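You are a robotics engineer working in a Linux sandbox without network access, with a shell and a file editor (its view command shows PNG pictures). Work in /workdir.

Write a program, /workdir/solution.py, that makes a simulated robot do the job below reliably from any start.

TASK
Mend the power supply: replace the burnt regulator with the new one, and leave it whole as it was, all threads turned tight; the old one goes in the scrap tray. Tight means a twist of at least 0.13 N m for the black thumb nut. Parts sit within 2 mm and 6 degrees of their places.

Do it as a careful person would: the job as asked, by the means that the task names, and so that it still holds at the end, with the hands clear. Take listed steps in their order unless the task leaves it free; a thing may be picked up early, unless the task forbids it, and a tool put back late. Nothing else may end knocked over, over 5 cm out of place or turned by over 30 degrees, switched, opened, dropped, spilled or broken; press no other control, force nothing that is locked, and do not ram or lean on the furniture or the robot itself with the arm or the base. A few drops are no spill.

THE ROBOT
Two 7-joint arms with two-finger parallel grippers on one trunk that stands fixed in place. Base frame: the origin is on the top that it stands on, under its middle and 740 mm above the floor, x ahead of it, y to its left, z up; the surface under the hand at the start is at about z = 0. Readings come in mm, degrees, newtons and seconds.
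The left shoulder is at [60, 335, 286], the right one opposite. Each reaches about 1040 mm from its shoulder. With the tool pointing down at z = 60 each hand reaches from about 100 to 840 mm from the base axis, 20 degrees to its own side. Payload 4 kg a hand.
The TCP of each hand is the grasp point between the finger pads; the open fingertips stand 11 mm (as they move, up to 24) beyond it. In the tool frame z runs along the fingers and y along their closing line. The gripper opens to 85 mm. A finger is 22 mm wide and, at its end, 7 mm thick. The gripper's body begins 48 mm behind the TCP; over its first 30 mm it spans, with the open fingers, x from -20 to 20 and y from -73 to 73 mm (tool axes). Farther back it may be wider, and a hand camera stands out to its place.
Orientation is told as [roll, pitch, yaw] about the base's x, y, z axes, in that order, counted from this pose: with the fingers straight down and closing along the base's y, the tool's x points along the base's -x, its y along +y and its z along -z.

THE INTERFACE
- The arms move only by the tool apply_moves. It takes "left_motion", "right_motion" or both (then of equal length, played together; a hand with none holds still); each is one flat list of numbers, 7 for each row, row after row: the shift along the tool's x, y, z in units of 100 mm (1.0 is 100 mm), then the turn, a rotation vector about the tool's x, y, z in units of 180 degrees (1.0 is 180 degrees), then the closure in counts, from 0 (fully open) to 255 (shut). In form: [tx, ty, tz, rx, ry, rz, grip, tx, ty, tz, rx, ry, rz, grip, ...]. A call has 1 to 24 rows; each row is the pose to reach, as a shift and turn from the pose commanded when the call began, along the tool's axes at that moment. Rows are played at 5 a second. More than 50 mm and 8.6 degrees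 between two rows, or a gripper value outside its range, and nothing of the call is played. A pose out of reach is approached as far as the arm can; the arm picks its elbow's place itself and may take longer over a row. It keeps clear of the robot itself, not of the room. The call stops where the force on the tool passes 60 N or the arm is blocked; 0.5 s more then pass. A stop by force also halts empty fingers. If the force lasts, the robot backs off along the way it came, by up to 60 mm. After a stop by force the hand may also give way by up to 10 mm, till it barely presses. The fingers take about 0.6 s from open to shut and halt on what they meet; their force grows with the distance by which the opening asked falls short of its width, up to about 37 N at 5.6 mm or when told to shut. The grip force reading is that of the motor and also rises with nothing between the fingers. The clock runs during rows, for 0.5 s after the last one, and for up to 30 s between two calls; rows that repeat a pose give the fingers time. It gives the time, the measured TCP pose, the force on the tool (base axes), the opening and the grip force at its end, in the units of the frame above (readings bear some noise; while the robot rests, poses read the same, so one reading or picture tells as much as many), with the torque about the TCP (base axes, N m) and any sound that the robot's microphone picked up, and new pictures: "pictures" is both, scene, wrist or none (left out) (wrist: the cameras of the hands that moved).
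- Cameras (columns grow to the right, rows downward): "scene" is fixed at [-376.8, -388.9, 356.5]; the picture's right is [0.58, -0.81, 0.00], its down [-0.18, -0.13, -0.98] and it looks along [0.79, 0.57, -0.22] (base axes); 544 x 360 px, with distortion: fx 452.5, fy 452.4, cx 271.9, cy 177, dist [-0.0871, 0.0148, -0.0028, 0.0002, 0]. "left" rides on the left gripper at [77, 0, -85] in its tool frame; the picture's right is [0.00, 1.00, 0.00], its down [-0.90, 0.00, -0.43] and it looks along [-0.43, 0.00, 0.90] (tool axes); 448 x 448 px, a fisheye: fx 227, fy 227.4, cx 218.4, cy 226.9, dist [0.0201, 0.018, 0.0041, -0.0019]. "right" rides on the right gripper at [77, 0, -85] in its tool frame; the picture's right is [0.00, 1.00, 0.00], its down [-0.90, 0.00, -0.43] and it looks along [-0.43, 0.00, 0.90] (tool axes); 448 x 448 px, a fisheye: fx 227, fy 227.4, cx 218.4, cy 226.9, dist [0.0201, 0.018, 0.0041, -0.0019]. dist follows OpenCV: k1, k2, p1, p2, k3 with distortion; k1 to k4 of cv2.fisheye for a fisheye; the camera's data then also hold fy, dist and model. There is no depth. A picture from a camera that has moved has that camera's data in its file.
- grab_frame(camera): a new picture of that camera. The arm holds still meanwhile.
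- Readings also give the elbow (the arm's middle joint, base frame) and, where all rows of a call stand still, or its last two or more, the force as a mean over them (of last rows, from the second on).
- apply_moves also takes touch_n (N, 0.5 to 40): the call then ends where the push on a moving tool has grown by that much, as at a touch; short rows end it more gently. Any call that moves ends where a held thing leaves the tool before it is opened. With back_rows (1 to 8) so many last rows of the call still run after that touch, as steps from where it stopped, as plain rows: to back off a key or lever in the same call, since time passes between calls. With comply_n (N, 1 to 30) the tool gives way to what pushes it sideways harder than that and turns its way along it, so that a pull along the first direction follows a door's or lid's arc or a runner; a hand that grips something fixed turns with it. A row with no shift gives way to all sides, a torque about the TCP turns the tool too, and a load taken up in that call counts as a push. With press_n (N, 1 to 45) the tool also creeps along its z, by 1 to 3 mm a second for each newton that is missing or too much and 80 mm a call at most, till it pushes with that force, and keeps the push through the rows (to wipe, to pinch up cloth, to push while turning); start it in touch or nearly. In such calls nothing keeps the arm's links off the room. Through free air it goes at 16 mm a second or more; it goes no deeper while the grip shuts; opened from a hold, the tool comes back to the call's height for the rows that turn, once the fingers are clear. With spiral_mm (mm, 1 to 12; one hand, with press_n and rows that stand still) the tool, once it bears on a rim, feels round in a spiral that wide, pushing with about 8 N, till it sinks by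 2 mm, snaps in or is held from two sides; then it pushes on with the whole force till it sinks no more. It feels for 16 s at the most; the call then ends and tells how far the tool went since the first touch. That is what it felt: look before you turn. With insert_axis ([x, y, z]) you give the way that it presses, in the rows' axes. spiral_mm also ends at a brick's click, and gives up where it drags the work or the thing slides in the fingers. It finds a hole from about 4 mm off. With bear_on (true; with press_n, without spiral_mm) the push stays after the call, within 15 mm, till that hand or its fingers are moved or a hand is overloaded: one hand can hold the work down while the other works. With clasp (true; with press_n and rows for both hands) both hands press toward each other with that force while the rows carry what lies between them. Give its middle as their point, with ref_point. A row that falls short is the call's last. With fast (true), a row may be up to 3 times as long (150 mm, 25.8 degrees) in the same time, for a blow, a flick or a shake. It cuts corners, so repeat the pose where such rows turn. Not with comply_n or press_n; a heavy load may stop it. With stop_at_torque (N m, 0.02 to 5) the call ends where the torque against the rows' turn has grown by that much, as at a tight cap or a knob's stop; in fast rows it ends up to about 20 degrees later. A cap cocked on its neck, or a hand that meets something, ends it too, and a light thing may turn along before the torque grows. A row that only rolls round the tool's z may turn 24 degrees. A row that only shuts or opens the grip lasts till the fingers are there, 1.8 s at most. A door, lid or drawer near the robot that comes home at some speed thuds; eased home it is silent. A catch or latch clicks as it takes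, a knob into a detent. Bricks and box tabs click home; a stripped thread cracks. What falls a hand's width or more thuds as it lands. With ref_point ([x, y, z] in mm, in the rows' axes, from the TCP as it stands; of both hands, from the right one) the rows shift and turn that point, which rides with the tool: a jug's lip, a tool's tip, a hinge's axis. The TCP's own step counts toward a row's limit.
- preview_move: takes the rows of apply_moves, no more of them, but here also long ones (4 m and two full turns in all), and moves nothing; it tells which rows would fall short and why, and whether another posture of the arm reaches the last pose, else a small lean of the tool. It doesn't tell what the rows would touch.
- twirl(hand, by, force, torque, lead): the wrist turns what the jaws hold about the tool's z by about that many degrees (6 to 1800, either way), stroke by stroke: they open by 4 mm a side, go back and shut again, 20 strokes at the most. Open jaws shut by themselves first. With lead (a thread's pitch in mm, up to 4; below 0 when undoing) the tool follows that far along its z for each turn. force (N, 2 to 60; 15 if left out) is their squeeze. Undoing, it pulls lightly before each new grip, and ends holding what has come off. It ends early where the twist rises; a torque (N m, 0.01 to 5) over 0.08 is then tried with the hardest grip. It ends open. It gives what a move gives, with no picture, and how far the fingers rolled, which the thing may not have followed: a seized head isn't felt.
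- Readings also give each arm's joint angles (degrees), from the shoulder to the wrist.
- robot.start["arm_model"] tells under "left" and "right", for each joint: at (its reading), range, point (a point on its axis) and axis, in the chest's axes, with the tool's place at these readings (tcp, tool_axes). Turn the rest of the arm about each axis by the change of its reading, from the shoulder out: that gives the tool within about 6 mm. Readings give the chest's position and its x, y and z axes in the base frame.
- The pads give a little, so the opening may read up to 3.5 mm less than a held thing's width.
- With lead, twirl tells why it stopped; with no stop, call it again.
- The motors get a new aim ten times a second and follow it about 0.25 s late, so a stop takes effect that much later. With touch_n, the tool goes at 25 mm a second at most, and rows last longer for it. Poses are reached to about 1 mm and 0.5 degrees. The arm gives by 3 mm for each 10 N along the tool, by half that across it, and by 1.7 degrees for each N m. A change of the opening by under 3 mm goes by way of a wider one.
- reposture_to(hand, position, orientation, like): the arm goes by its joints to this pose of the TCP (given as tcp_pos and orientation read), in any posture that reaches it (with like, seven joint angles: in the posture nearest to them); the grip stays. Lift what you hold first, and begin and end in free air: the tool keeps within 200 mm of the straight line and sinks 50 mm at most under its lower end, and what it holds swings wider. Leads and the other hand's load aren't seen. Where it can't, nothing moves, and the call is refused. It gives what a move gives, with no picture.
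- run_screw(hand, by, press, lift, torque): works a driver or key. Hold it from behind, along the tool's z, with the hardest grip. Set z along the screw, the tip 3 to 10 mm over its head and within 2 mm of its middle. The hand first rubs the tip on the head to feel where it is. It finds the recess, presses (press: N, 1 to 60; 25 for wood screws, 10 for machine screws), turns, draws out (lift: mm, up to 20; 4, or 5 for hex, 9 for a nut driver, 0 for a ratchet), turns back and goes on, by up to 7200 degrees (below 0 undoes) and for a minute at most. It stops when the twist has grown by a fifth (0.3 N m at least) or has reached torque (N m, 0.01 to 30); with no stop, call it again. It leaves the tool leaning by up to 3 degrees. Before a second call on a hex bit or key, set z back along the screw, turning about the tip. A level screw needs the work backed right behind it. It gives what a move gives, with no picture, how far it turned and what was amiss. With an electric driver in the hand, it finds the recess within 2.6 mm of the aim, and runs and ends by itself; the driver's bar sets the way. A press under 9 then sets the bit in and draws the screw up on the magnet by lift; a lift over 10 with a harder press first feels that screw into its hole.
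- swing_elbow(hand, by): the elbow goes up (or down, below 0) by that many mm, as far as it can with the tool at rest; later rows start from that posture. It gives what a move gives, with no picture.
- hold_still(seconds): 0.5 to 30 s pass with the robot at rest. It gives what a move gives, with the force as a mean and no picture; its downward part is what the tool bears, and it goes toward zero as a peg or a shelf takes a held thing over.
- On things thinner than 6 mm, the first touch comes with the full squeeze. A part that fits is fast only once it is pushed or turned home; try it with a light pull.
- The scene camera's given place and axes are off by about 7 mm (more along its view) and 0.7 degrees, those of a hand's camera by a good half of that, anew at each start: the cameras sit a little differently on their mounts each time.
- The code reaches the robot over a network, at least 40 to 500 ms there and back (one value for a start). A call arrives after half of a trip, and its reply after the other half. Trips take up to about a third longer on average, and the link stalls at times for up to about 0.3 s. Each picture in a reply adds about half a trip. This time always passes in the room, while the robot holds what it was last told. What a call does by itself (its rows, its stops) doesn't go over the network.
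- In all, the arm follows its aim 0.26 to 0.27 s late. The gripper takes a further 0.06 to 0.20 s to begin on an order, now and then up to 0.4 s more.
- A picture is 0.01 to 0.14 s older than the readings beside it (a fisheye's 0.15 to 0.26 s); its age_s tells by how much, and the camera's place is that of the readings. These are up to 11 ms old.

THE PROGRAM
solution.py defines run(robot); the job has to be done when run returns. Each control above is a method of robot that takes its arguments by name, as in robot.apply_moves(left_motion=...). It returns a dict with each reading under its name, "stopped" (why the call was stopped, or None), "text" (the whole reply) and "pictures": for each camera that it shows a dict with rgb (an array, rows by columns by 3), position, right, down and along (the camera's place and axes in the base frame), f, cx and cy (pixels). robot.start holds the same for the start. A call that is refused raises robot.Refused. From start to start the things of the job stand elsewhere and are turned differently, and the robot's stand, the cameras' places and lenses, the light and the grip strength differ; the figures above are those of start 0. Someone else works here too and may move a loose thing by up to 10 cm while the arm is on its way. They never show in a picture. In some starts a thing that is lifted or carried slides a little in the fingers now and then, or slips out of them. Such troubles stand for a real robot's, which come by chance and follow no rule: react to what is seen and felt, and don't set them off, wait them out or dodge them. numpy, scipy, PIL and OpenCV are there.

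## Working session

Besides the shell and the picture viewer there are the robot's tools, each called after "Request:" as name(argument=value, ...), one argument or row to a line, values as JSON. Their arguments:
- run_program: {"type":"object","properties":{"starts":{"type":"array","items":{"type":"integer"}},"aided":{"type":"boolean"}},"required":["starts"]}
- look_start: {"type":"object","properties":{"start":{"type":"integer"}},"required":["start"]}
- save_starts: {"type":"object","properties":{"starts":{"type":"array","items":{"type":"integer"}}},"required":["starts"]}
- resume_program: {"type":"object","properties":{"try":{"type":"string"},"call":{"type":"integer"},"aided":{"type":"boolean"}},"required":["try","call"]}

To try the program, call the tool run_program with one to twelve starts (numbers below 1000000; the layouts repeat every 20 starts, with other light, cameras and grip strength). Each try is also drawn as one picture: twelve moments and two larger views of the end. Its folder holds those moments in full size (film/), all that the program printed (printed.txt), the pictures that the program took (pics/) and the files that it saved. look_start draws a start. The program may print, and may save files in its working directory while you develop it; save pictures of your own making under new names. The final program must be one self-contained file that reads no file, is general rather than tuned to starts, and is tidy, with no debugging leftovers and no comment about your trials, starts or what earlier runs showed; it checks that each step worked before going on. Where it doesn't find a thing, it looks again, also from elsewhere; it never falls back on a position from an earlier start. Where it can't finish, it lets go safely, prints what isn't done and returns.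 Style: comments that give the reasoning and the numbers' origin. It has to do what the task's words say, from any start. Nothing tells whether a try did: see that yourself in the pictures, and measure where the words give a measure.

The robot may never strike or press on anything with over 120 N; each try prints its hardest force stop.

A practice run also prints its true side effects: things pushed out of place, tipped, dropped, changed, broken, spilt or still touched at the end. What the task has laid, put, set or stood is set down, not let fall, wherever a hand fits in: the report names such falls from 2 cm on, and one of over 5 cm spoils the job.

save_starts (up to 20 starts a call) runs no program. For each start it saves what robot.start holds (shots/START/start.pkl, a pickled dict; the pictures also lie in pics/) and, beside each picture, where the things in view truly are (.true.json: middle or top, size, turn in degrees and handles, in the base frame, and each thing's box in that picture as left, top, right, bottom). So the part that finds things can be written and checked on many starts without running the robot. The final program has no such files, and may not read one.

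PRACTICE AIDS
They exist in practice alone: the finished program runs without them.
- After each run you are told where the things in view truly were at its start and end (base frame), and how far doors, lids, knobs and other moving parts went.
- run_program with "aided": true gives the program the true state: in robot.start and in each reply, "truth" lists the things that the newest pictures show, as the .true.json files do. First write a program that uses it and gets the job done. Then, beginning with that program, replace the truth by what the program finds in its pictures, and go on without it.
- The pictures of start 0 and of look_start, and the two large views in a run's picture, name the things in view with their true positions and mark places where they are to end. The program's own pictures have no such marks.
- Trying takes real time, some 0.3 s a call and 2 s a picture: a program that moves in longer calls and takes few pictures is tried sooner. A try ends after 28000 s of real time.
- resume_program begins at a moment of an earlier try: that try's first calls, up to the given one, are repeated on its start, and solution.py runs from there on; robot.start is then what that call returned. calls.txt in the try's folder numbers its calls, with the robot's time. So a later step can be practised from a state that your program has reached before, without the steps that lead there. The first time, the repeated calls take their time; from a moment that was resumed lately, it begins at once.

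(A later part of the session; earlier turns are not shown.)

Request:
run_program(
  starts=[152,153,154,155,156,157,158,159,160,161,162,163],
  aided=false,
)

```text
start 152: the program ran to its end; ended at 1467 s after 775 calls; force stops 0; side effects: none; picture: runs/029_start152/film.png
truly, at the start (base frame, mm): power supply case middle [266.0, -57.0, 55.0], turned -118.0 degrees; regulator middle [257.0, 184.0, 7.0], turned -124.0 degrees; supply cover middle [271.0, -60.0, 84.0], turned -118.0 degrees; black thumb nut middle [296.0, -14.0, 109.0], turned -118.0 degrees; black thumb nut middle [247.0, -106.0, 109.0], turned -118.0 degrees; scrap tray top [334.0, -260.0, 4.0], turned -90.0 degrees; tool box lid middle [613.0, -480.0, 167.0], turned to -0.0 degrees (shut 0.0, open 105.0); power supply leaflet middle [561.0, 79.0, 133.0], turned -81.0 degrees; tool box middle [614.0, -480.0, 62.0], turned -92.0 degrees; sixth socket switch middle [756.0, 305.0, 337.0], turned to 7.0 degrees (shut -7.0, open 7.0); scrap tray middle [334.0, -260.0, 13.0], turned -90.0 degrees; fifth socket switch middle [756.0, 335.0, 337.0], turned to -7.0 degrees (shut -7.0, open 7.0); oscilloscope time knob middle [576.0, 389.0, 115.0], turned to 0.0 degrees (shut 0.0, open 270.0); oscilloscope scale knob middle [574.0, 431.0, 115.0], turned to 0.0 degrees (shut 0.0, open 270.0); oscilloscope level knob middle [575.0, 411.0, 72.0], turned to 0.0 degrees (shut 0.0, open 270.0)
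truly, at the end (base frame, mm): power supply case middle [267.0, -58.0, 55.0], turned -118.0 degrees; regulator middle [272.0, -61.0, 55.0], turned -118.0 degrees; supply cover middle [272.0, -61.0, 84.0], turned -118.0 degrees; black thumb nut middle [297.0, -16.0, 109.0], turned 84.0 degrees; black thumb nut middle [248.0, -107.0, 109.0], turned -8.0 degrees; burnt regulator middle [334.0, -260.0, 11.0], turned 180.0 degrees; scrap tray top [334.0, -260.0, 4.0], turned -90.0 degrees; power supply leaflet middle [561.0, 79.0, 133.0], turned -81.0 degrees; scrap tray middle [334.0, -260.0, 13.0], turned -90.0 degrees; oscilloscope scale knob middle [574.0, 431.0, 115.0], turned to 0.0 degrees (shut 0.0, open 270.0); oscilloscope time knob middle [576.0, 389.0, 115.0], turned to 0.0 degrees (shut 0.0, open 270.0); oscilloscope level knob middle [575.0, 411.0, 72.0], turned to 0.0 degrees (shut 0.0, open 270.0); oscilloscope power button middle [569.0, 641.0, 19.0], slid to -0.0 (shut 0.0, open 2.0); oscilloscope middle [644.0, 520.0, 80.0], turned -87.0 degrees
truly, parts that move: tool box lid turns from 0 (shut) to 105 (open) degrees: -0 at the start, -0 to -0 on the way, -0 at the end; sixth socket switch turns from -7 (shut) to 7 (open) degrees: 7 at the start, 7 to 7 on the way, 7 at the end; fifth socket switch turns from -7 (shut) to 7 (open) degrees: -7 at the start, -7 to -7 on the way, -7 at the end; oscilloscope time knob turns from 0 (shut) to 270 (open) degrees: 0 at the start, 0 to 0 on the way, 0 at the end; oscilloscope scale knob turns from 0 (shut) to 270 (open) degrees: 0 at the start, 0 to 0 on the way, 0 at the end; oscilloscope level knob turns from 0 (shut) to 270 (open) degrees: 0 at the start, 0 to 0 on the way, 0 at the end; oscilloscope power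 button slides from 0 (shut) to 2 (open) mm: -0 at the start, -0 to -0 on the way, -0 at the end
Trying again: the new regulator slipped out.
Trying again: the heat sink slipped out.
Trying again: the fingers missed.
Trying again: the fan has moved.
Trying again: the fan was not where it was last seen.
Trying again: the fan needs another look.
Done: the new regulator is in, the supply is closed, and the burnt one is in the scrap tray.

start 153: the program ran to its end; ended at 1116 s after 609 calls; force stops 0; side effects: none; picture: runs/029_start153/film.png
truly, at the start (base frame, mm): power supply case middle [264.0, 208.0, 55.0], turned -86.0 degrees; regulator middle [444.0, 25.0, 7.0], turned -70.0 degrees; supply cover middle [270.0, 209.0, 84.0], turned -86.0 degrees; black thumb nut middle [266.0, 261.0, 109.0], turned -86.0 degrees; black thumb nut middle [274.0, 157.0, 109.0], turned -86.0 degrees; scrap tray top [413.0, 159.0, 4.0], turned -86.0 degrees; scrap tray middle [413.0, 159.0, 13.0], turned -86.0 degrees; power supply leaflet middle [660.0, 159.0, 133.0], turned -90.0 degrees; oscilloscope time knob middle [676.0, 589.0, 115.0], turned to 0.0 degrees (shut 0.0, open 270.0); oscilloscope scale knob middle [674.0, 631.0, 115.0], turned to 0.0 degrees (shut 0.0, open 270.0); oscilloscope level knob middle [675.0, 611.0, 72.0], turned to 0.0 degrees (shut 0.0, open 270.0)
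truly, at the end (base frame, mm): power supply case middle [262.0, 208.0, 55.0], turned -86.0 degrees; regulator middle [268.0, 209.0, 55.0], turned -86.0 degrees; supply cover middle [268.0, 208.0, 84.0], turned -86.0 degrees; black thumb nut middle [265.0, 260.0, 109.0], turned -8.0 degrees; black thumb nut middle [272.0, 156.0, 109.0], turned 50.0 degrees; burnt regulator middle [412.0, 159.0, 11.0], turned -132.0 degrees; scrap tray top [413.0, 159.0, 4.0], turned -86.0 degrees; scrap tray middle [413.0, 159.0, 13.0], turned -86.0 degrees; oscilloscope time knob middle [676.0, 589.0, 115.0], turned to 0.0 degrees (shut 0.0, open 270.0); oscilloscope scale knob middle [674.0, 631.0, 115.0], turned to 0.0 degrees (shut 0.0, open 270.0); power supply leaflet middle [660.0, 159.0, 133.0], turned -90.0 degrees
truly, parts that move: oscilloscope time knob turns from 0 (shut) to 270 (open) degrees: 0 at the start, 0 to 0 on the way, 0 at the end; oscilloscope scale knob turns from 0 (shut) to 270 (open) degrees: 0 at the start, 0 to 0 on the way, 0 at the end; oscilloscope level knob turns from 0 (shut) to 270 (open) degrees: 0 at the start, 0 to 0 on the way, 0 at the end; tool box lid turns from 0 (shut) to 105 (open) degrees: -0 at the start, -0 to -0 on the way, -0 at the end
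Done: the new regulator is in, the supply is closed, and the burnt one is in the scrap tray.

start 154: the program ran to its end; ended at 1082 s after 597 calls; force stops 0; side effects: none; picture: runs/029_start154/film.png
truly, at the start (base frame, mm): power supply case middle [245.0, -73.0, 55.0], turned -107.0 degrees; regulator middle [112.0, -34.0, 7.0], turned -154.0 degrees; supply cover middle [250.0, -75.0, 84.0], turned -107.0 degrees; black thumb nut middle [265.0, -25.0, 109.0], turned -107.0 degrees; black thumb nut middle [236.0, -125.0, 109.0], turned -107.0 degrees; scrap tray top [384.0, -260.0, 4.0], turned -90.0 degrees; tool box lid middle [663.0, -480.0, 167.0], turned to -0.0 degrees (shut 0.0, open 105.0); scrap tray middle [384.0, -260.0, 13.0], turned -90.0 degrees; power supply leaflet middle [600.0, 69.0, 133.0], turned -109.0 degrees; tool box middle [664.0, -480.0, 62.0], turned -92.0 degrees
truly, at the end (base frame, mm): power supply case middle [246.0, -73.0, 55.0], turned -107.0 degrees; regulator middle [252.0, -74.0, 55.0], turned -107.0 degrees; supply cover middle [252.0, -74.0, 84.0], turned -107.0 degrees; black thumb nut middle [267.0, -25.0, 109.0], turned 43.0 degrees; black thumb nut middle [237.0, -124.0, 109.0], turned 39.0 degrees; burnt regulator middle [384.0, -261.0, 11.0], turned -180.0 degrees; scrap tray top [384.0, -260.0, 4.0], turned -90.0 degrees; scrap tray middle [384.0, -260.0, 13.0], turned -90.0 degrees; power supply leaflet middle [600.0, 69.0, 133.0], turned -109.0 degrees; oscilloscope scale knob middle [624.0, 431.0, 115.0], turned to 0.0 degrees (shut 0.0, open 270.0); oscilloscope time knob middle [626.0, 389.0, 115.0], turned to 0.0 degrees (shut 0.0, open 270.0); oscilloscope level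 knob middle [625.0, 411.0, 72.0], turned to 0.0 degrees (shut 0.0, open 270.0)
truly, parts that move: tool box lid turns from 0 (shut) to 105 (open) degrees: -0 at the start, -0 to -0 on the way, -0 at the end; oscilloscope scale knob turns from 0 (shut) to 270 (open) degrees: 0 at the start, 0 to 0 on the way, 0 at the end; oscilloscope time knob turns from 0 (shut) to 270 (open) degrees: 0 at the start, 0 to 0 on the way, 0 at the end; oscilloscope level knob turns from 0 (shut) to 270 (open) degrees: 0 at the start, 0 to 0 on the way, 0 at the end
Done: the new regulator is in, the supply is closed, and the burnt one is in the scrap tray.

start 155: the program ran to its end; ended at 708 s after 478 calls; force stops 0; side effects: none; picture: runs/029_start155/film.png
truly, at the start (base frame, mm): power supply case middle [384.0, 237.0, 55.0], turned -110.0 degrees; regulator middle [311.0, 10.0, 7.0], turned -171.0 degrees; supply cover middle [389.0, 235.0, 84.0], turned -110.0 degrees; black thumb nut middle [407.0, 284.0, 109.0], turned -110.0 degrees; black thumb nut middle [372.0, 186.0, 109.0], turned -110.0 degrees; scrap tray top [384.0, -110.0, 4.0], turned -90.0 degrees; oscilloscope time knob middle [626.0, 539.0, 115.0], turned to 0.0 degrees (shut 0.0, open 270.0); oscilloscope scale knob middle [624.0, 581.0, 115.0], turned to 0.0 degrees (shut 0.0, open 270.0); oscilloscope level knob middle [625.0, 561.0, 72.0], turned to 0.0 degrees (shut 0.0, open 270.0); fifth socket switch middle [806.0, 485.0, 337.0], turned to -7.0 degrees (shut -7.0, open 7.0); sixth socket switch middle [806.0, 455.0, 337.0], turned to 7.0 degrees (shut -7.0, open 7.0); oscilloscope middle [694.0, 670.0, 80.0], turned -87.0 degrees; scrap tray middle [384.0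, -110.0, 13.0], turned -90.0 degrees; power supply leaflet middle [657.0, 145.0, 133.0], turned -93.0 degrees; oscilloscope power button middle [619.0, 791.0, 19.0], slid to -0.0 (shut 0.0, open 2.0)
truly, at the end (base frame, mm): power supply case middle [382.0, 239.0, 55.0], turned -111.0 degrees; regulator middle [389.0, 237.0, 55.0], turned -111.0 degrees; heat sink middle [388.0, 237.0, 76.0], turned -111.0 degrees; cooling fan middle [389.0, 237.0, 91.0], turned -111.0 degrees; supply cover middle [349.0, 429.0, 36.0], turned -150.0 degrees; black thumb nut middle [408.0, 69.0, 6.0], turned -133.0 degrees; black thumb nut middle [458.0, 381.0, 6.0], turned 27.0 degrees; burnt regulator middle [386.0, -111.0, 11.0], turned 180.0 degrees; scrap tray top [384.0, -110.0, 4.0], turned -90.0 degrees; power supply leaflet middle [657.0, 145.0, 133.0], turned -93.0 degrees; oscilloscope scale knob middle [624.0, 581.0, 115.0], turned to 0.0 degrees (shut 0.0, open 270.0); oscilloscope time knob middle [626.0, 539.0, 115.0], turned to 0.0 degrees (shut 0.0, open 270.0); oscilloscope level knob middle [625.0, 561.0, 72.0], turned to 0.0 degrees (shut 0.0, open 270.0); scrap tray middle [384.0, -110.0, 13.0], turned -90.0 degrees
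truly, parts that move: oscilloscope time knob turns from 0 (shut) to 270 (open) degrees: 0 at the start, 0 to 0 on the way, 0 at the end; oscilloscope scale knob turns from 0 (shut) to 270 (open) degrees: 0 at the start, 0 to 0 on the way, 0 at the end; oscilloscope level knob turns from 0 (shut) to 270 (open) degrees: 0 at the start, 0 to 0 on the way, 0 at the end; fifth socket switch turns from -7 (shut) to 7 (open) degrees: -7 at the start, -7 to -7 on the way, -7 at the end; sixth socket switch turns from -7 (shut) to 7 (open) degrees: 7 at the start, 7 to 7 on the way, 7 at the end; oscilloscope power button slides from 0 (shut) to 2 (open) mm: -0 at the start, -0 to -0 on the way, -0 at the end; tool box lid turns from 0 (shut) to 105 (open) degrees: -0 at the start, -0 to -0 on the way, -0 at the end
Trying again: the fan has moved.
Trying again: the fan was not where it was last seen.
Trying again: the hand's way is barred.
Trying again: the hand's way is barred.
Trying again: the hand's way is barred.
Trying again: the hand's way is barred.
Trying again: the hand's way is barred.
Trying again: the hand's way is barred.
Trying again: the hand's way is barred.
Trying again: the hand's way is barred.
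Trying again: the hand's way is barred.
Trying again: the hand's way is barred.
Trying again: the hand's way is barred.
Trying again: the hand's way is barred.
Trying again: the hand's way is barred.
Trying again: the hand's way is barred.
Trying again: the hand's way is barred.
Stopped: the step went wrong fifteen times. Not done: fit the cover; screw the first nut tight; screw the second nut tight.

start 156: the program ran to its end; ended at 1107 s after 625 calls; force stops 0; side effects: none; picture: runs/029_start156/film.png
truly, at the start (base frame, mm): power supply case middle [320.0, 191.0, 55.0], turned -79.0 degrees; regulator middle [119.0, 54.0, 7.0], turned -97.0 degrees; supply cover middle [326.0, 193.0, 84.0], turned -79.0 degrees; black thumb nut middle [316.0, 244.0, 109.0], turned -79.0 degrees; black thumb nut middle [336.0, 142.0, 109.0], turned -79.0 degrees; scrap tray top [384.0, -110.0, 4.0], turned -90.0 degrees; oscilloscope time knob middle [626.0, 539.0, 115.0], turned to 0.0 degrees (shut 0.0, open 270.0); oscilloscope scale knob middle [624.0, 581.0, 115.0], turned to 0.0 degrees (shut 0.0, open 270.0); oscilloscope level knob middle [625.0, 561.0, 72.0], turned to 0.0 degrees (shut 0.0, open 270.0); fifth socket switch middle [806.0, 485.0, 337.0], turned to -7.0 degrees (shut -7.0, open 7.0); sixth socket switch middle [806.0, 455.0, 337.0], turned to 7.0 degrees (shut -7.0, open 7.0); oscilloscope middle [694.0, 670.0, 80.0], turned -87.0 degrees; scrap tray middle [384.0, -110.0, 13.0], turned -90.0 degrees; power supply leaflet middle [651.0, 160.0, 133.0], turned -90.0 degrees
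truly, at the end (base frame, mm): power supply case middle [320.0, 192.0, 55.0], turned -79.0 degrees; regulator middle [326.0, 193.0, 55.0], turned -79.0 degrees; supply cover middle [326.0, 193.0, 84.0], turned -78.0 degrees; black thumb nut middle [316.0, 244.0, 109.0], turned -57.0 degrees; black thumb nut middle [336.0, 142.0, 109.0], turned 170.0 degrees; burnt regulator middle [385.0, -110.0, 11.0], turned -136.0 degrees; scrap tray top [384.0, -110.0, 4.0], turned -90.0 degrees; power supply leaflet middle [651.0, 160.0, 133.0], turned -90.0 degrees; oscilloscope scale knob middle [624.0, 581.0, 115.0], turned to 0.0 degrees (shut 0.0, open 270.0); oscilloscope time knob middle [626.0, 539.0, 115.0], turned to 0.0 degrees (shut 0.0, open 270.0); oscilloscope level knob middle [625.0, 561.0, 72.0], turned to 0.0 degrees (shut 0.0, open 270.0)
truly, parts that move: oscilloscope time knob turns from 0 (shut) to 270 (open) degrees: 0 at the start, 0 to 0 on the way, 0 at the end; oscilloscope scale knob turns from 0 (shut) to 270 (open) degrees: 0 at the start, 0 to 0 on the way, 0 at the end; oscilloscope level knob turns from 0 (shut) to 270 (open) degrees: 0 at the start, 0 to 0 on the way, 0 at the end; fifth socket switch turns from -7 (shut) to 7 (open) degrees: -7 at the start, -7 to -7 on the way, -7 at the end; sixth socket switch turns from -7 (shut) to 7 (open) degrees: 7 at the start, 7 to 7 on the way, 7 at the end; tool box lid turns from 0 (shut) to 105 (open) degrees: -0 at the start, -0 to -0 on the way, -0 at the end
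Trying again: the fan has moved.
Trying again: the fan was not where it was last seen.
Trying again: the thread did not catch.
Done: the new regulator is in, the supply is closed, and the burnt one is in the scrap tray.

start 157: the program ran to its end; ended at 1125 s after 657 calls; force stops 0; side effects: none; picture: runs/029_start157/film.png
truly, at the start (base frame, mm): power supply case middle [230.0, 174.0, 55.0], turned -162.0 degrees; regulator middle [400.0, 36.0, 7.0], turned -35.0 degrees; supply cover middle [232.0, 168.0, 84.0], turned -162.0 degrees; black thumb nut middle [282.0, 184.0, 109.0], turned -162.0 degrees; black thumb nut middle [183.0, 152.0, 109.0], turned -162.0 degrees; scrap tray top [434.0, -160.0, 4.0], turned -90.0 degrees; power supply leaflet middle [574.0, 172.0, 133.0], turned -86.0 degrees; oscilloscope scale knob middle [674.0, 531.0, 115.0], turned to 0.0 degrees (shut 0.0, open 270.0); oscilloscope time knob middle [676.0, 489.0, 115.0], turned to 0.0 degrees (shut 0.0, open 270.0); oscilloscope level knob middle [675.0, 511.0, 72.0], turned to 0.0 degrees (shut 0.0, open 270.0); scrap tray middle [434.0, -160.0, 13.0], turned -90.0 degrees; oscilloscope middle [744.0, 620.0, 80.0], turned -87.0 degrees
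truly, at the end (base frame, mm): power supply case middle [231.0, 172.0, 55.0], turned -162.0 degrees; regulator middle [232.0, 166.0, 55.0], turned -162.0 degrees; supply cover middle [233.0, 166.0, 84.0], turned -162.0 degrees; black thumb nut middle [282.0, 183.0, 109.0], turned -106.0 degrees; black thumb nut middle [183.0, 150.0, 109.0], turned -123.0 degrees; burnt regulator middle [436.0, -159.0, 11.0], turned -134.0 degrees; scrap tray top [434.0, -160.0, 4.0], turned -90.0 degrees; power supply leaflet middle [574.0, 172.0, 133.0], turned -86.0 degrees; oscilloscope scale knob middle [674.0, 531.0, 115.0], turned to 0.0 degrees (shut 0.0, open 270.0); oscilloscope time knob middle [676.0, 489.0, 115.0], turned to 0.0 degrees (shut 0.0, open 270.0)
truly, parts that move: oscilloscope scale knob turns from 0 (shut) to 270 (open) degrees: 0 at the start, 0 to 0 on the way, 0 at the end; oscilloscope time knob turns from 0 (shut) to 270 (open) degrees: 0 at the start, 0 to 0 on the way, 0 at the end; oscilloscope level knob turns from 0 (shut) to 270 (open) degrees: 0 at the start, 0 to 0 on the way, 0 at the end; tool box lid turns from 0 (shut) to 105 (open) degrees: -0 at the start, -0 to -0 on the way, -0 at the end
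Trying again: the second nut slipped out.
Trying again: the heat sink slipped out.
Trying again: the new regulator slipped out.
Done: the new regulator is in, the supply is closed, and the burnt one is in the scrap tray.

start 158: the program ran to its end; ended at 974 s after 622 calls; force stops 0; side effects: none; picture: runs/029_start158/film.png
truly, at the start (base frame, mm): power supply case middle [216.0, 98.0, 55.0], turned -125.0 degrees; regulator middle [117.0, -113.0, 7.0], turned -24.0 degrees; supply cover middle [221.0, 95.0, 84.0], turned -125.0 degrees; black thumb nut middle [251.0, 137.0, 109.0], turned -125.0 degrees; black thumb nut middle [191.0, 52.0, 109.0], turned -125.0 degrees; scrap tray top [267.0, -104.0, 4.0], turned -90.0 degrees; oscilloscope time knob middle [576.0, 489.0, 115.0], turned to 0.0 degrees (shut 0.0, open 270.0); oscilloscope scale knob middle [574.0, 531.0, 115.0], turned to 0.0 degrees (shut 0.0, open 270.0); oscilloscope level knob middle [575.0, 511.0, 72.0], turned to 0.0 degrees (shut 0.0, open 270.0); sixth socket switch middle [756.0, 405.0, 337.0], turned to 7.0 degrees (shut -7.0, open 7.0); fifth socket switch middle [756.0, 435.0, 337.0], turned to -7.0 degrees (shut -7.0, open 7.0); power supply leaflet middle [565.0, 135.0, 133.0], turned -100.0 degrees; oscilloscope middle [644.0, 620.0, 80.0], turned -87.0 degrees; scrap tray middle [267.0, -104.0, 13.0], turned -90.0 degrees; tool box lid middle [613.0, -380.0, 167.0], turned to -0.0 degrees (shut 0.0, open 105.0)
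truly, at the end (base frame, mm): power supply case middle [214.0, 99.0, 55.0], turned -124.0 degrees; supply cover middle [219.0, 95.0, 84.0], turned -124.0 degrees; black thumb nut middle [248.0, 139.0, 109.0], turned 31.0 degrees; black thumb nut middle [190.0, 53.0, 109.0], turned 96.0 degrees; burnt regulator middle [268.0, -105.0, 11.0], turned -45.0 degrees; scrap tray top [267.0, -104.0, 4.0], turned -90.0 degrees; scrap tray middle [267.0, -104.0, 13.0], turned -90.0 degrees; power supply leaflet middle [565.0, 135.0, 133.0], turned -100.0 degrees; tool box lid middle [613.0, -380.0, 167.0], turned to -0.0 degrees (shut 0.0, open 105.0)
truly, parts that move: oscilloscope time knob turns from 0 (shut) to 270 (open) degrees: 0 at the start, 0 to 0 on the way, 0 at the end; oscilloscope scale knob turns from 0 (shut) to 270 (open) degrees: 0 at the start, 0 to 0 on the way, 0 at the end; oscilloscope level knob turns from 0 (shut) to 270 (open) degrees: 0 at the start, 0 to 0 on the way, 0 at the end; sixth socket switch turns from -7 (shut) to 7 (open) degrees: 7 at the start, 7 to 7 on the way, 7 at the end; fifth socket switch turns from -7 (shut) to 7 (open) degrees: -7 at the start, -7 to -7 on the way, -7 at the end; tool box lid turns from 0 (shut) to 105 (open) degrees: -0 at the start, -0 to -0 on the way, -0 at the end
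Done: the new regulator is in, the supply is closed, and the burnt one is in the scrap tray.

start 159: the program ran to its end; ended at 1117 s after 606 calls; force stops 0; side effects: none; picture: runs/029_start159/film.png
truly, at the start (base frame, mm): power supply case middle [275.0, 260.0, 55.0], turned -141.0 degrees; regulator middle [416.0, 75.0, 7.0], turned -11.0 degrees; supply cover middle [279.0, 255.0, 84.0], turned -141.0 degrees; black thumb nut middle [320.0, 288.0, 109.0], turned -141.0 degrees; black thumb nut middle [239.0, 223.0, 109.0], turned -141.0 degrees; scrap tray top [265.0, -79.0, 4.0], turned -79.0 degrees; oscilloscope scale knob middle [674.0, 581.0, 115.0], turned to 0.0 degrees (shut 0.0, open 270.0); oscilloscope time knob middle [676.0, 539.0, 115.0], turned to 0.0 degrees (shut 0.0, open 270.0); oscilloscope level knob middle [675.0, 561.0, 72.0], turned to 0.0 degrees (shut 0.0, open 270.0); scrap tray middle [265.0, -79.0, 13.0], turned -79.0 degrees; oscilloscope middle [744.0, 670.0, 80.0], turned -87.0 degrees; power supply leaflet middle [591.0, 241.0, 133.0], turned -89.0 degrees; fifth socket switch middle [856.0, 485.0, 337.0], turned to -7.0 degrees (shut -7.0, open 7.0); oscilloscope power button middle [669.0, 791.0, 19.0], slid to -0.0 (shut 0.0, open 2.0)
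truly, at the end (base frame, mm): power supply case middle [276.0, 259.0, 55.0], turned -141.0 degrees; regulator middle [281.0, 254.0, 55.0], turned -141.0 degrees; supply cover middle [280.0, 254.0, 84.0], turned -141.0 degrees; black thumb nut middle [321.0, 287.0, 109.0], turned -49.0 degrees; black thumb nut middle [240.0, 222.0, 109.0], turned -99.0 degrees; burnt regulator middle [267.0, -78.0, 11.0], turned -123.0 degrees; scrap tray top [265.0, -79.0, 4.0], turned -79.0 degrees; power supply leaflet middle [591.0, 241.0, 133.0], turned -89.0 degrees; oscilloscope scale knob middle [674.0, 581.0, 115.0], turned to 0.0 degrees (shut 0.0, open 270.0); oscilloscope time knob middle [676.0, 539.0, 115.0], turned to 0.0 degrees (shut 0.0, open 270.0)
truly, parts that move: oscilloscope scale knob turns from 0 (shut) to 270 (open) degrees: 0 at the start, 0 to 0 on the way, 0 at the end; oscilloscope time knob turns from 0 (shut) to 270 (open) degrees: 0 at the start, 0 to 0 on the way, 0 at the end; oscilloscope level knob turns from 0 (shut) to 270 (open) degrees: 0 at the start, 0 to 0 on the way, 0 at the end; fifth socket switch turns from -7 (shut) to 7 (open) degrees: -7 at the start, -7 to -7 on the way, -7 at the end; oscilloscope power button slides from 0 (shut) to 2 (open) mm: -0 at the start, -0 to -0 on the way, -0 at the end; tool box lid turns from 0 (shut) to 105 (open) degrees: -0 at the start, -0 to -0 on the way, -0 at the end
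Done: the new regulator is in, the supply is closed, and the burnt one is in the scrap tray.

start 160: the program ran to its end; ended at 1055 s after 622 calls; force stops 0; side effects: none; picture: runs/029_start160/film.png
truly, at the start (base frame, mm): power supply case middle [285.0, 149.0, 55.0], turned -100.0 degrees; regulator middle [160.0, 57.0, 7.0], turned 171.0 degrees; supply cover middle [290.0, 148.0, 84.0], turned -100.0 degrees; black thumb nut middle [299.0, 199.0, 109.0], turned -100.0 degrees; black thumb nut middle [282.0, 96.0, 109.0], turned -100.0 degrees; scrap tray top [307.0, -84.0, 4.0], turned -44.0 degrees; oscilloscope time knob middle [576.0, 489.0, 115.0], turned to 0.0 degrees (shut 0.0, open 270.0); oscilloscope scale knob middle [574.0, 531.0, 115.0], turned to 0.0 degrees (shut 0.0, open 270.0); oscilloscope level knob middle [575.0, 511.0, 72.0], turned to 0.0 degrees (shut 0.0, open 270.0); fifth socket switch middle [756.0, 435.0, 337.0], turned to -7.0 degrees (shut -7.0, open 7.0); sixth socket switch middle [756.0, 405.0, 337.0], turned to 7.0 degrees (shut -7.0, open 7.0); oscilloscope middle [644.0, 620.0, 80.0], turned -87.0 degrees; power supply leaflet middle [565.0, 116.0, 133.0], turned -93.0 degrees; scrap tray middle [307.0, -84.0, 13.0], turned -44.0 degrees
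truly, at the end (base frame, mm): power supply case middle [284.0, 149.0, 55.0], turned -100.0 degrees; regulator middle [289.0, 148.0, 55.0], turned -100.0 degrees; supply cover middle [290.0, 148.0, 84.0], turned -100.0 degrees; black thumb nut middle [299.0, 199.0, 109.0], turned 125.0 degrees; black thumb nut middle [281.0, 96.0, 109.0], turned 129.0 degrees; burnt regulator middle [309.0, -82.0, 11.0], turned -134.0 degrees; scrap tray top [307.0, -84.0, 4.0], turned -44.0 degrees; power supply leaflet middle [565.0, 116.0, 133.0], turned -93.0 degrees; oscilloscope scale knob middle [574.0, 531.0, 115.0], turned to 0.0 degrees (shut 0.0, open 270.0); oscilloscope time knob middle [576.0, 489.0, 115.0], turned to 0.0 degrees (shut 0.0, open 270.0); oscilloscope level knob middle [575.0, 511.0, 72.0], turned to 0.0 degrees (shut 0.0, open 270.0); scrap tray middle [307.0, -84.0, 13.0], turned -44.0 degrees; oscilloscope middle [644.0, 620.0, 80.0], turned -87.0 degrees
truly, parts that move: oscilloscope time knob turns from 0 (shut) to 270 (open) degrees: 0 at the start, 0 to 0 on the way, 0 at the end; oscilloscope scale knob turns from 0 (shut) to 270 (open) degrees: 0 at the start, 0 to 0 on the way, 0 at the end; oscilloscope level knob turns from 0 (shut) to 270 (open) degrees: 0 at the start, 0 to 0 on the way, 0 at the end; fifth socket switch turns from -7 (shut) to 7 (open) degrees: -7 at the start, -7 to -7 on the way, -7 at the end; sixth socket switch turns from -7 (shut) to 7 (open) degrees: 7 at the start, 7 to 7 on the way, 7 at the end; tool box lid turns from 0 (shut) to 105 (open) degrees: -0 at the start, -0 to -0 on the way, -0 at the end
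Trying again: the cover slipped out.
Done: the new regulator is in, the supply is closed, and the burnt one is in the scrap tray.

start 161: the program ran to its end; ended at 966 s after 597 calls; force stops 0; side effects: none; picture: runs/029_start161/film.png
truly, at the start (base frame, mm): power supply case middle [274.0, 233.0, 55.0], turned -92.0 degrees; regulator middle [354.0, 48.0, 7.0], turned -39.0 degrees; supply cover middle [280.0, 233.0, 84.0], turned -92.0 degrees; black thumb nut middle [282.0, 285.0, 109.0], turned -92.0 degrees; black thumb nut middle [278.0, 181.0, 109.0], turned -92.0 degrees; scrap tray top [434.0, -160.0, 4.0], turned -90.0 degrees; oscilloscope scale knob middle [674.0, 531.0, 115.0], turned to 0.0 degrees (shut 0.0, open 270.0); power supply leaflet middle [537.0, 183.0, 133.0], turned -88.0 degrees; oscilloscope time knob middle [676.0, 489.0, 115.0], turned to 0.0 degrees (shut 0.0, open 270.0); oscilloscope level knob middle [675.0, 511.0, 72.0], turned to 0.0 degrees (shut 0.0, open 270.0); scrap tray middle [434.0, -160.0, 13.0], turned -90.0 degrees; oscilloscope middle [744.0, 620.0, 80.0], turned -87.0 degrees
truly, at the end (base frame, mm): power supply case middle [274.0, 233.0, 55.0], turned -92.0 degrees; regulator middle [280.0, 233.0, 55.0], turned -92.0 degrees; supply cover middle [279.0, 232.0, 84.0], turned -92.0 degrees; black thumb nut middle [282.0, 284.0, 109.0], turned -6.0 degrees; black thumb nut middle [278.0, 180.0, 109.0], turned 79.0 degrees; burnt regulator middle [436.0, -159.0, 11.0], turned -134.0 degrees; scrap tray top [434.0, -160.0, 4.0], turned -90.0 degrees; power supply leaflet middle [537.0, 183.0, 133.0], turned -88.0 degrees; oscilloscope scale knob middle [674.0, 531.0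, 115.0], turned to 0.0 degrees (shut 0.0, open 270.0); oscilloscope time knob middle [676.0, 489.0, 115.0], turned to 0.0 degrees (shut 0.0, open 270.0)
truly, parts that move: oscilloscope scale knob turns from 0 (shut) to 270 (open) degrees: 0 at the start, 0 to 0 on the way, 0 at the end; oscilloscope time knob turns from 0 (shut) to 270 (open) degrees: 0 at the start, 0 to 0 on the way, 0 at the end; oscilloscope level knob turns from 0 (shut) to 270 (open) degrees: 0 at the start, 0 to 0 on the way, 0 at the end; tool box lid turns from 0 (shut) to 105 (open) degrees: -0 at the start, -0 to -0 on the way, -0 at the end
Done: the new regulator is in, the supply is closed, and the burnt one is in the scrap tray.

start 162: the program ran to its end; ended at 1038 s after 616 calls; force stops 0; side effects: none; picture: runs/029_start162/film.png
truly, at the start (base frame, mm): power supply case middle [327.0, 224.0, 55.0], turned -47.0 degrees; regulator middle [281.0, -35.0, 7.0], turned -12.0 degrees; supply cover middle [332.0, 228.0, 84.0], turned -47.0 degrees; black thumb nut middle [296.0, 266.0, 109.0], turned -47.0 degrees; black thumb nut middle [367.0, 190.0, 109.0], turned -47.0 degrees; scrap tray top [384.0, -60.0, 4.0], turned -90.0 degrees; power supply leaflet middle [647.0, 189.0, 133.0], turned -90.0 degrees; oscilloscope time knob middle [626.0, 589.0, 115.0], turned to 0.0 degrees (shut 0.0, open 270.0); scrap tray middle [384.0, -60.0, 13.0], turned -90.0 degrees; oscilloscope scale knob middle [624.0, 631.0, 115.0], turned to 0.0 degrees (shut 0.0, open 270.0); oscilloscope level knob middle [625.0, 611.0, 72.0], turned to 0.0 degrees (shut 0.0, open 270.0); sixth socket switch middle [806.0, 505.0, 337.0], turned to 7.0 degrees (shut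 -7.0, open 7.0); fifth socket switch middle [806.0, 535.0, 337.0], turned to -7.0 degrees (shut -7.0, open 7.0)
truly, at the end (base frame, mm): power supply case middle [327.0, 223.0, 55.0], turned -47.0 degrees; regulator middle [331.0, 227.0, 55.0], turned -47.0 degrees; supply cover middle [331.0, 226.0, 84.0], turned -47.0 degrees; black thumb nut middle [295.0, 265.0, 109.0], turned 59.0 degrees; black thumb nut middle [367.0, 189.0, 109.0], turned 113.0 degrees; burnt regulator middle [387.0, -60.0, 11.0], turned -135.0 degrees; scrap tray top [384.0, -60.0, 4.0], turned -90.0 degrees; oscilloscope time knob middle [626.0, 589.0, 115.0], turned to 0.0 degrees (shut 0.0, open 270.0); oscilloscope scale knob middle [624.0, 631.0, 115.0], turned to 0.0 degrees (shut 0.0, open 270.0); power supply leaflet middle [647.0, 189.0, 133.0], turned -90.0 degrees; oscilloscope level knob middle [625.0, 611.0, 72.0], turned to 0.0 degrees (shut 0.0, open 270.0); scrap tray middle [384.0, -60.0, 13.0], turned -90.0 degrees
truly, parts that move: oscilloscope time knob turns from 0 (shut) to 270 (open) degrees: 0 at the start, 0 to 0 on the way, 0 at the end; oscilloscope scale knob turns from 0 (shut) to 270 (open) degrees: 0 at the start, 0 to 0 on the way, 0 at the end; oscilloscope level knob turns from 0 (shut) to 270 (open) degrees: 0 at the start, 0 to 0 on the way, 0 at the end; sixth socket switch turns from -7 (shut) to 7 (open) degrees: 7 at the start, 7 to 7 on the way, 7 at the end; fifth socket switch turns from -7 (shut) to 7 (open) degrees: -7 at the start, -7 to -7 on the way, -7 at the end; tool box lid turns from 0 (shut) to 105 (open) degrees: -0 at the start, -0 to -0 on the way, -0 at the end
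Done: the new regulator is in, the supply is closed, and the burnt one is in the scrap tray.

start 163: the program ran to its end; ended at 1030 s after 615 calls; force stops 0; side effects: none; picture: runs/029_start163/film.png
truly, at the start (base frame, mm): power supply case middle [235.0, 141.0, 55.0], turned -119.0 degrees; regulator middle [264.0, -29.0, 7.0], turned -117.0 degrees; supply cover middle [241.0, 138.0, 84.0], turned -119.0 degrees; black thumb nut middle [266.0, 184.0, 109.0], turned -119.0 degrees; black thumb nut middle [215.0, 93.0, 109.0], turned -119.0 degrees; scrap tray top [384.0, -160.0, 4.0], turned -90.0 degrees; scrap tray middle [384.0, -160.0, 13.0], turned -90.0 degrees; oscilloscope time knob middle [626.0, 489.0, 115.0], turned to 0.0 degrees (shut 0.0, open 270.0); power supply leaflet middle [625.0, 53.0, 133.0], turned -88.0 degrees; oscilloscope scale knob middle [624.0, 531.0, 115.0], turned to 0.0 degrees (shut 0.0, open 270.0); oscilloscope level knob middle [625.0, 511.0, 72.0], turned to 0.0 degrees (shut 0.0, open 270.0)
truly, at the end (base frame, mm): power supply case middle [234.0, 141.0, 55.0], turned -120.0 degrees; regulator middle [240.0, 139.0, 55.0], turned -120.0 degrees; supply cover middle [240.0, 138.0, 84.0], turned -120.0 degrees; black thumb nut middle [265.0, 183.0, 109.0], turned -17.0 degrees; black thumb nut middle [214.0, 93.0, 109.0], turned 22.0 degrees; burnt regulator middle [385.0, -159.0, 11.0], turned -135.0 degrees; scrap tray top [384.0, -160.0, 4.0], turned -90.0 degrees; oscilloscope scale knob middle [624.0, 531.0, 115.0], turned to 0.0 degrees (shut 0.0, open 270.0); oscilloscope time knob middle [626.0, 489.0, 115.0], turned to 0.0 degrees (shut 0.0, open 270.0); oscilloscope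 level knob middle [625.0, 511.0, 72.0], turned to 0.0 degrees (shut 0.0, open 270.0); power supply leaflet middle [625.0, 53.0, 133.0], turned -88.0 degrees
truly, parts that move: oscilloscope time knob turns from 0 (shut) to 270 (open) degrees: 0 at the start, 0 to 0 on the way, 0 at the end; oscilloscope scale knob turns from 0 (shut) to 270 (open) degrees: 0 at the start, 0 to 0 on the way, 0 at the end; oscilloscope level knob turns from 0 (shut) to 270 (open) degrees: 0 at the start, 0 to 0 on the way, 0 at the end; tool box lid turns from 0 (shut) to 105 (open) degrees: -0 at the start, -0 to -0 on the way, -0 at the end
Trying again: the fan slipped out.
Done: the new regulator is in, the supply is closed, and the burnt one is in the scrap tray.
```

```bash
cd /workdir; cp solution.py solution_029.py; awk 'NR>=395' runs/029_start155/calls.txt | cut -c1-200 | tr '\n' ';'; ls runs/029_start155/pics | grep png | tail -12; for f in $(ls runs/029_start155/pics/*.json | tail -4); do cat $f | cut -c1-170; echo; done
```

```text
395 632.2 s apply_moves;396 635.0 s apply_moves;397 635.9 s apply_moves;398 636.1 s grab_frame;399 636.4 s preview_move;400 636.5 s preview_move;401 640.4 s apply_moves;402 641.3 s apply_moves;403 641.4 s grab_frame;404 641.8 s preview_move;405 641.9 s preview_move;406 645.4 s apply_moves;407 646.3 s apply_moves;408 646.4 s grab_frame;409 646.7 s preview_move;410 646.9 s preview_move;411 650.8 s apply_moves;412 651.8 s apply_moves;413 652.0 s grab_frame;414 653.9 s apply_moves;415 657.4 s reposture_to;416 657.5 s preview_move;417 660.4 s apply_moves;418 661.3 s apply_moves;419 661.4 s grab_frame;420 666.7 s apply_moves;421 667.6 s apply_moves;422 668.5 s apply_moves;423 668.6 s grab_frame;424 670.4 s apply_moves;425 671.4 s apply_moves;426 673.2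 s apply_moves;427 676.5 s apply_moves;428 676.7 s preview_move;429 676.9 s preview_move;430 682.3 s apply_moves;431 682.5 s preview_move;432 684.0 s apply_moves;433 684.8 s apply_moves;434 685.0 s grab_frame;435 687.4 s apply_moves;436 688.2 s apply_moves;437 688.4 s grab_frame;438 689.8 s apply_moves;439 690.9 s apply_moves;440 692.0 s apply_moves;441 694.5 s apply_moves;442 695.4 s apply_moves;443 695.5 s grab_frame;444 696.7 s apply_moves;445 698.2 s apply_moves;446 699.0 s apply_moves;447 699.2 s grab_frame;448 699.6 s preview_move;449 699.8 s preview_move;450 700.1 s preview_move;451 700.2 s preview_move;452 700.5 s preview_move;453 700.6 s preview_move;454 700.9 s preview_move;455 701.1 s preview_move;456 701.4 s preview_move;457 701.5 s preview_move;458 701.8 s preview_move;459 701.9 s preview_move;460 702.2 s preview_move;461 702.4 s preview_move;462 702.7 s preview_move;463 702.8 s preview_move;464 703.1 s preview_move;465 703.2 s preview_move;466 703.5 s preview_move;467 703.7 s preview_move;468 704.0 s preview_move;469 704.1 s preview_move;470 704.4 s preview_move;471 704.6 s preview_move;472 704.9 s preview_move;473 705.0 s preview_move;474 705.3 s preview_move;475 705.5 s preview_move;476 705.7 s preview_move;477 705.9 s preview_move;478 707.8 s apply_moves;424_left.png
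430_left.png
445_right.png
450_right.png
455_right.png
460_right.png
467_right.png
471_right.png
482_right.png
485_right.png
492_right.png
496_right.png
{"position": [415.1, 306.9, 246.3], "right": [0.9346, -0.3554, 0.0043], "down": [-0.3229, -0.8438, 0.4288], "along": [-0.1488, -0.4023, -0.9034], "f": 227.0, "cx": 218.4,

{"position": [415.1, 307.7, 209.6], "right": [0.9346, -0.3557, 0.0046], "down": [-0.3231, -0.8436, 0.4289], "along": [-0.1487, -0.4023, -0.9034], "f": 227.0, "cx": 218.4,

{"position": [415.8, 308.2, 193.3], "right": [0.9347, -0.3556, -0.0006], "down": [-0.32, -0.8417, 0.435], "along": [-0.1551, -0.4064, -0.9004], "f": 227.0, "cx": 218.4, "

{"position": [415.9, 307.9, 244.7], "right": [0.9347, -0.3553, -0.0074], "down": [-0.3179, -0.8451, 0.43], "along": [-0.159, -0.3995, -0.9028], "f": 227.0, "cx": 218.4, "
```

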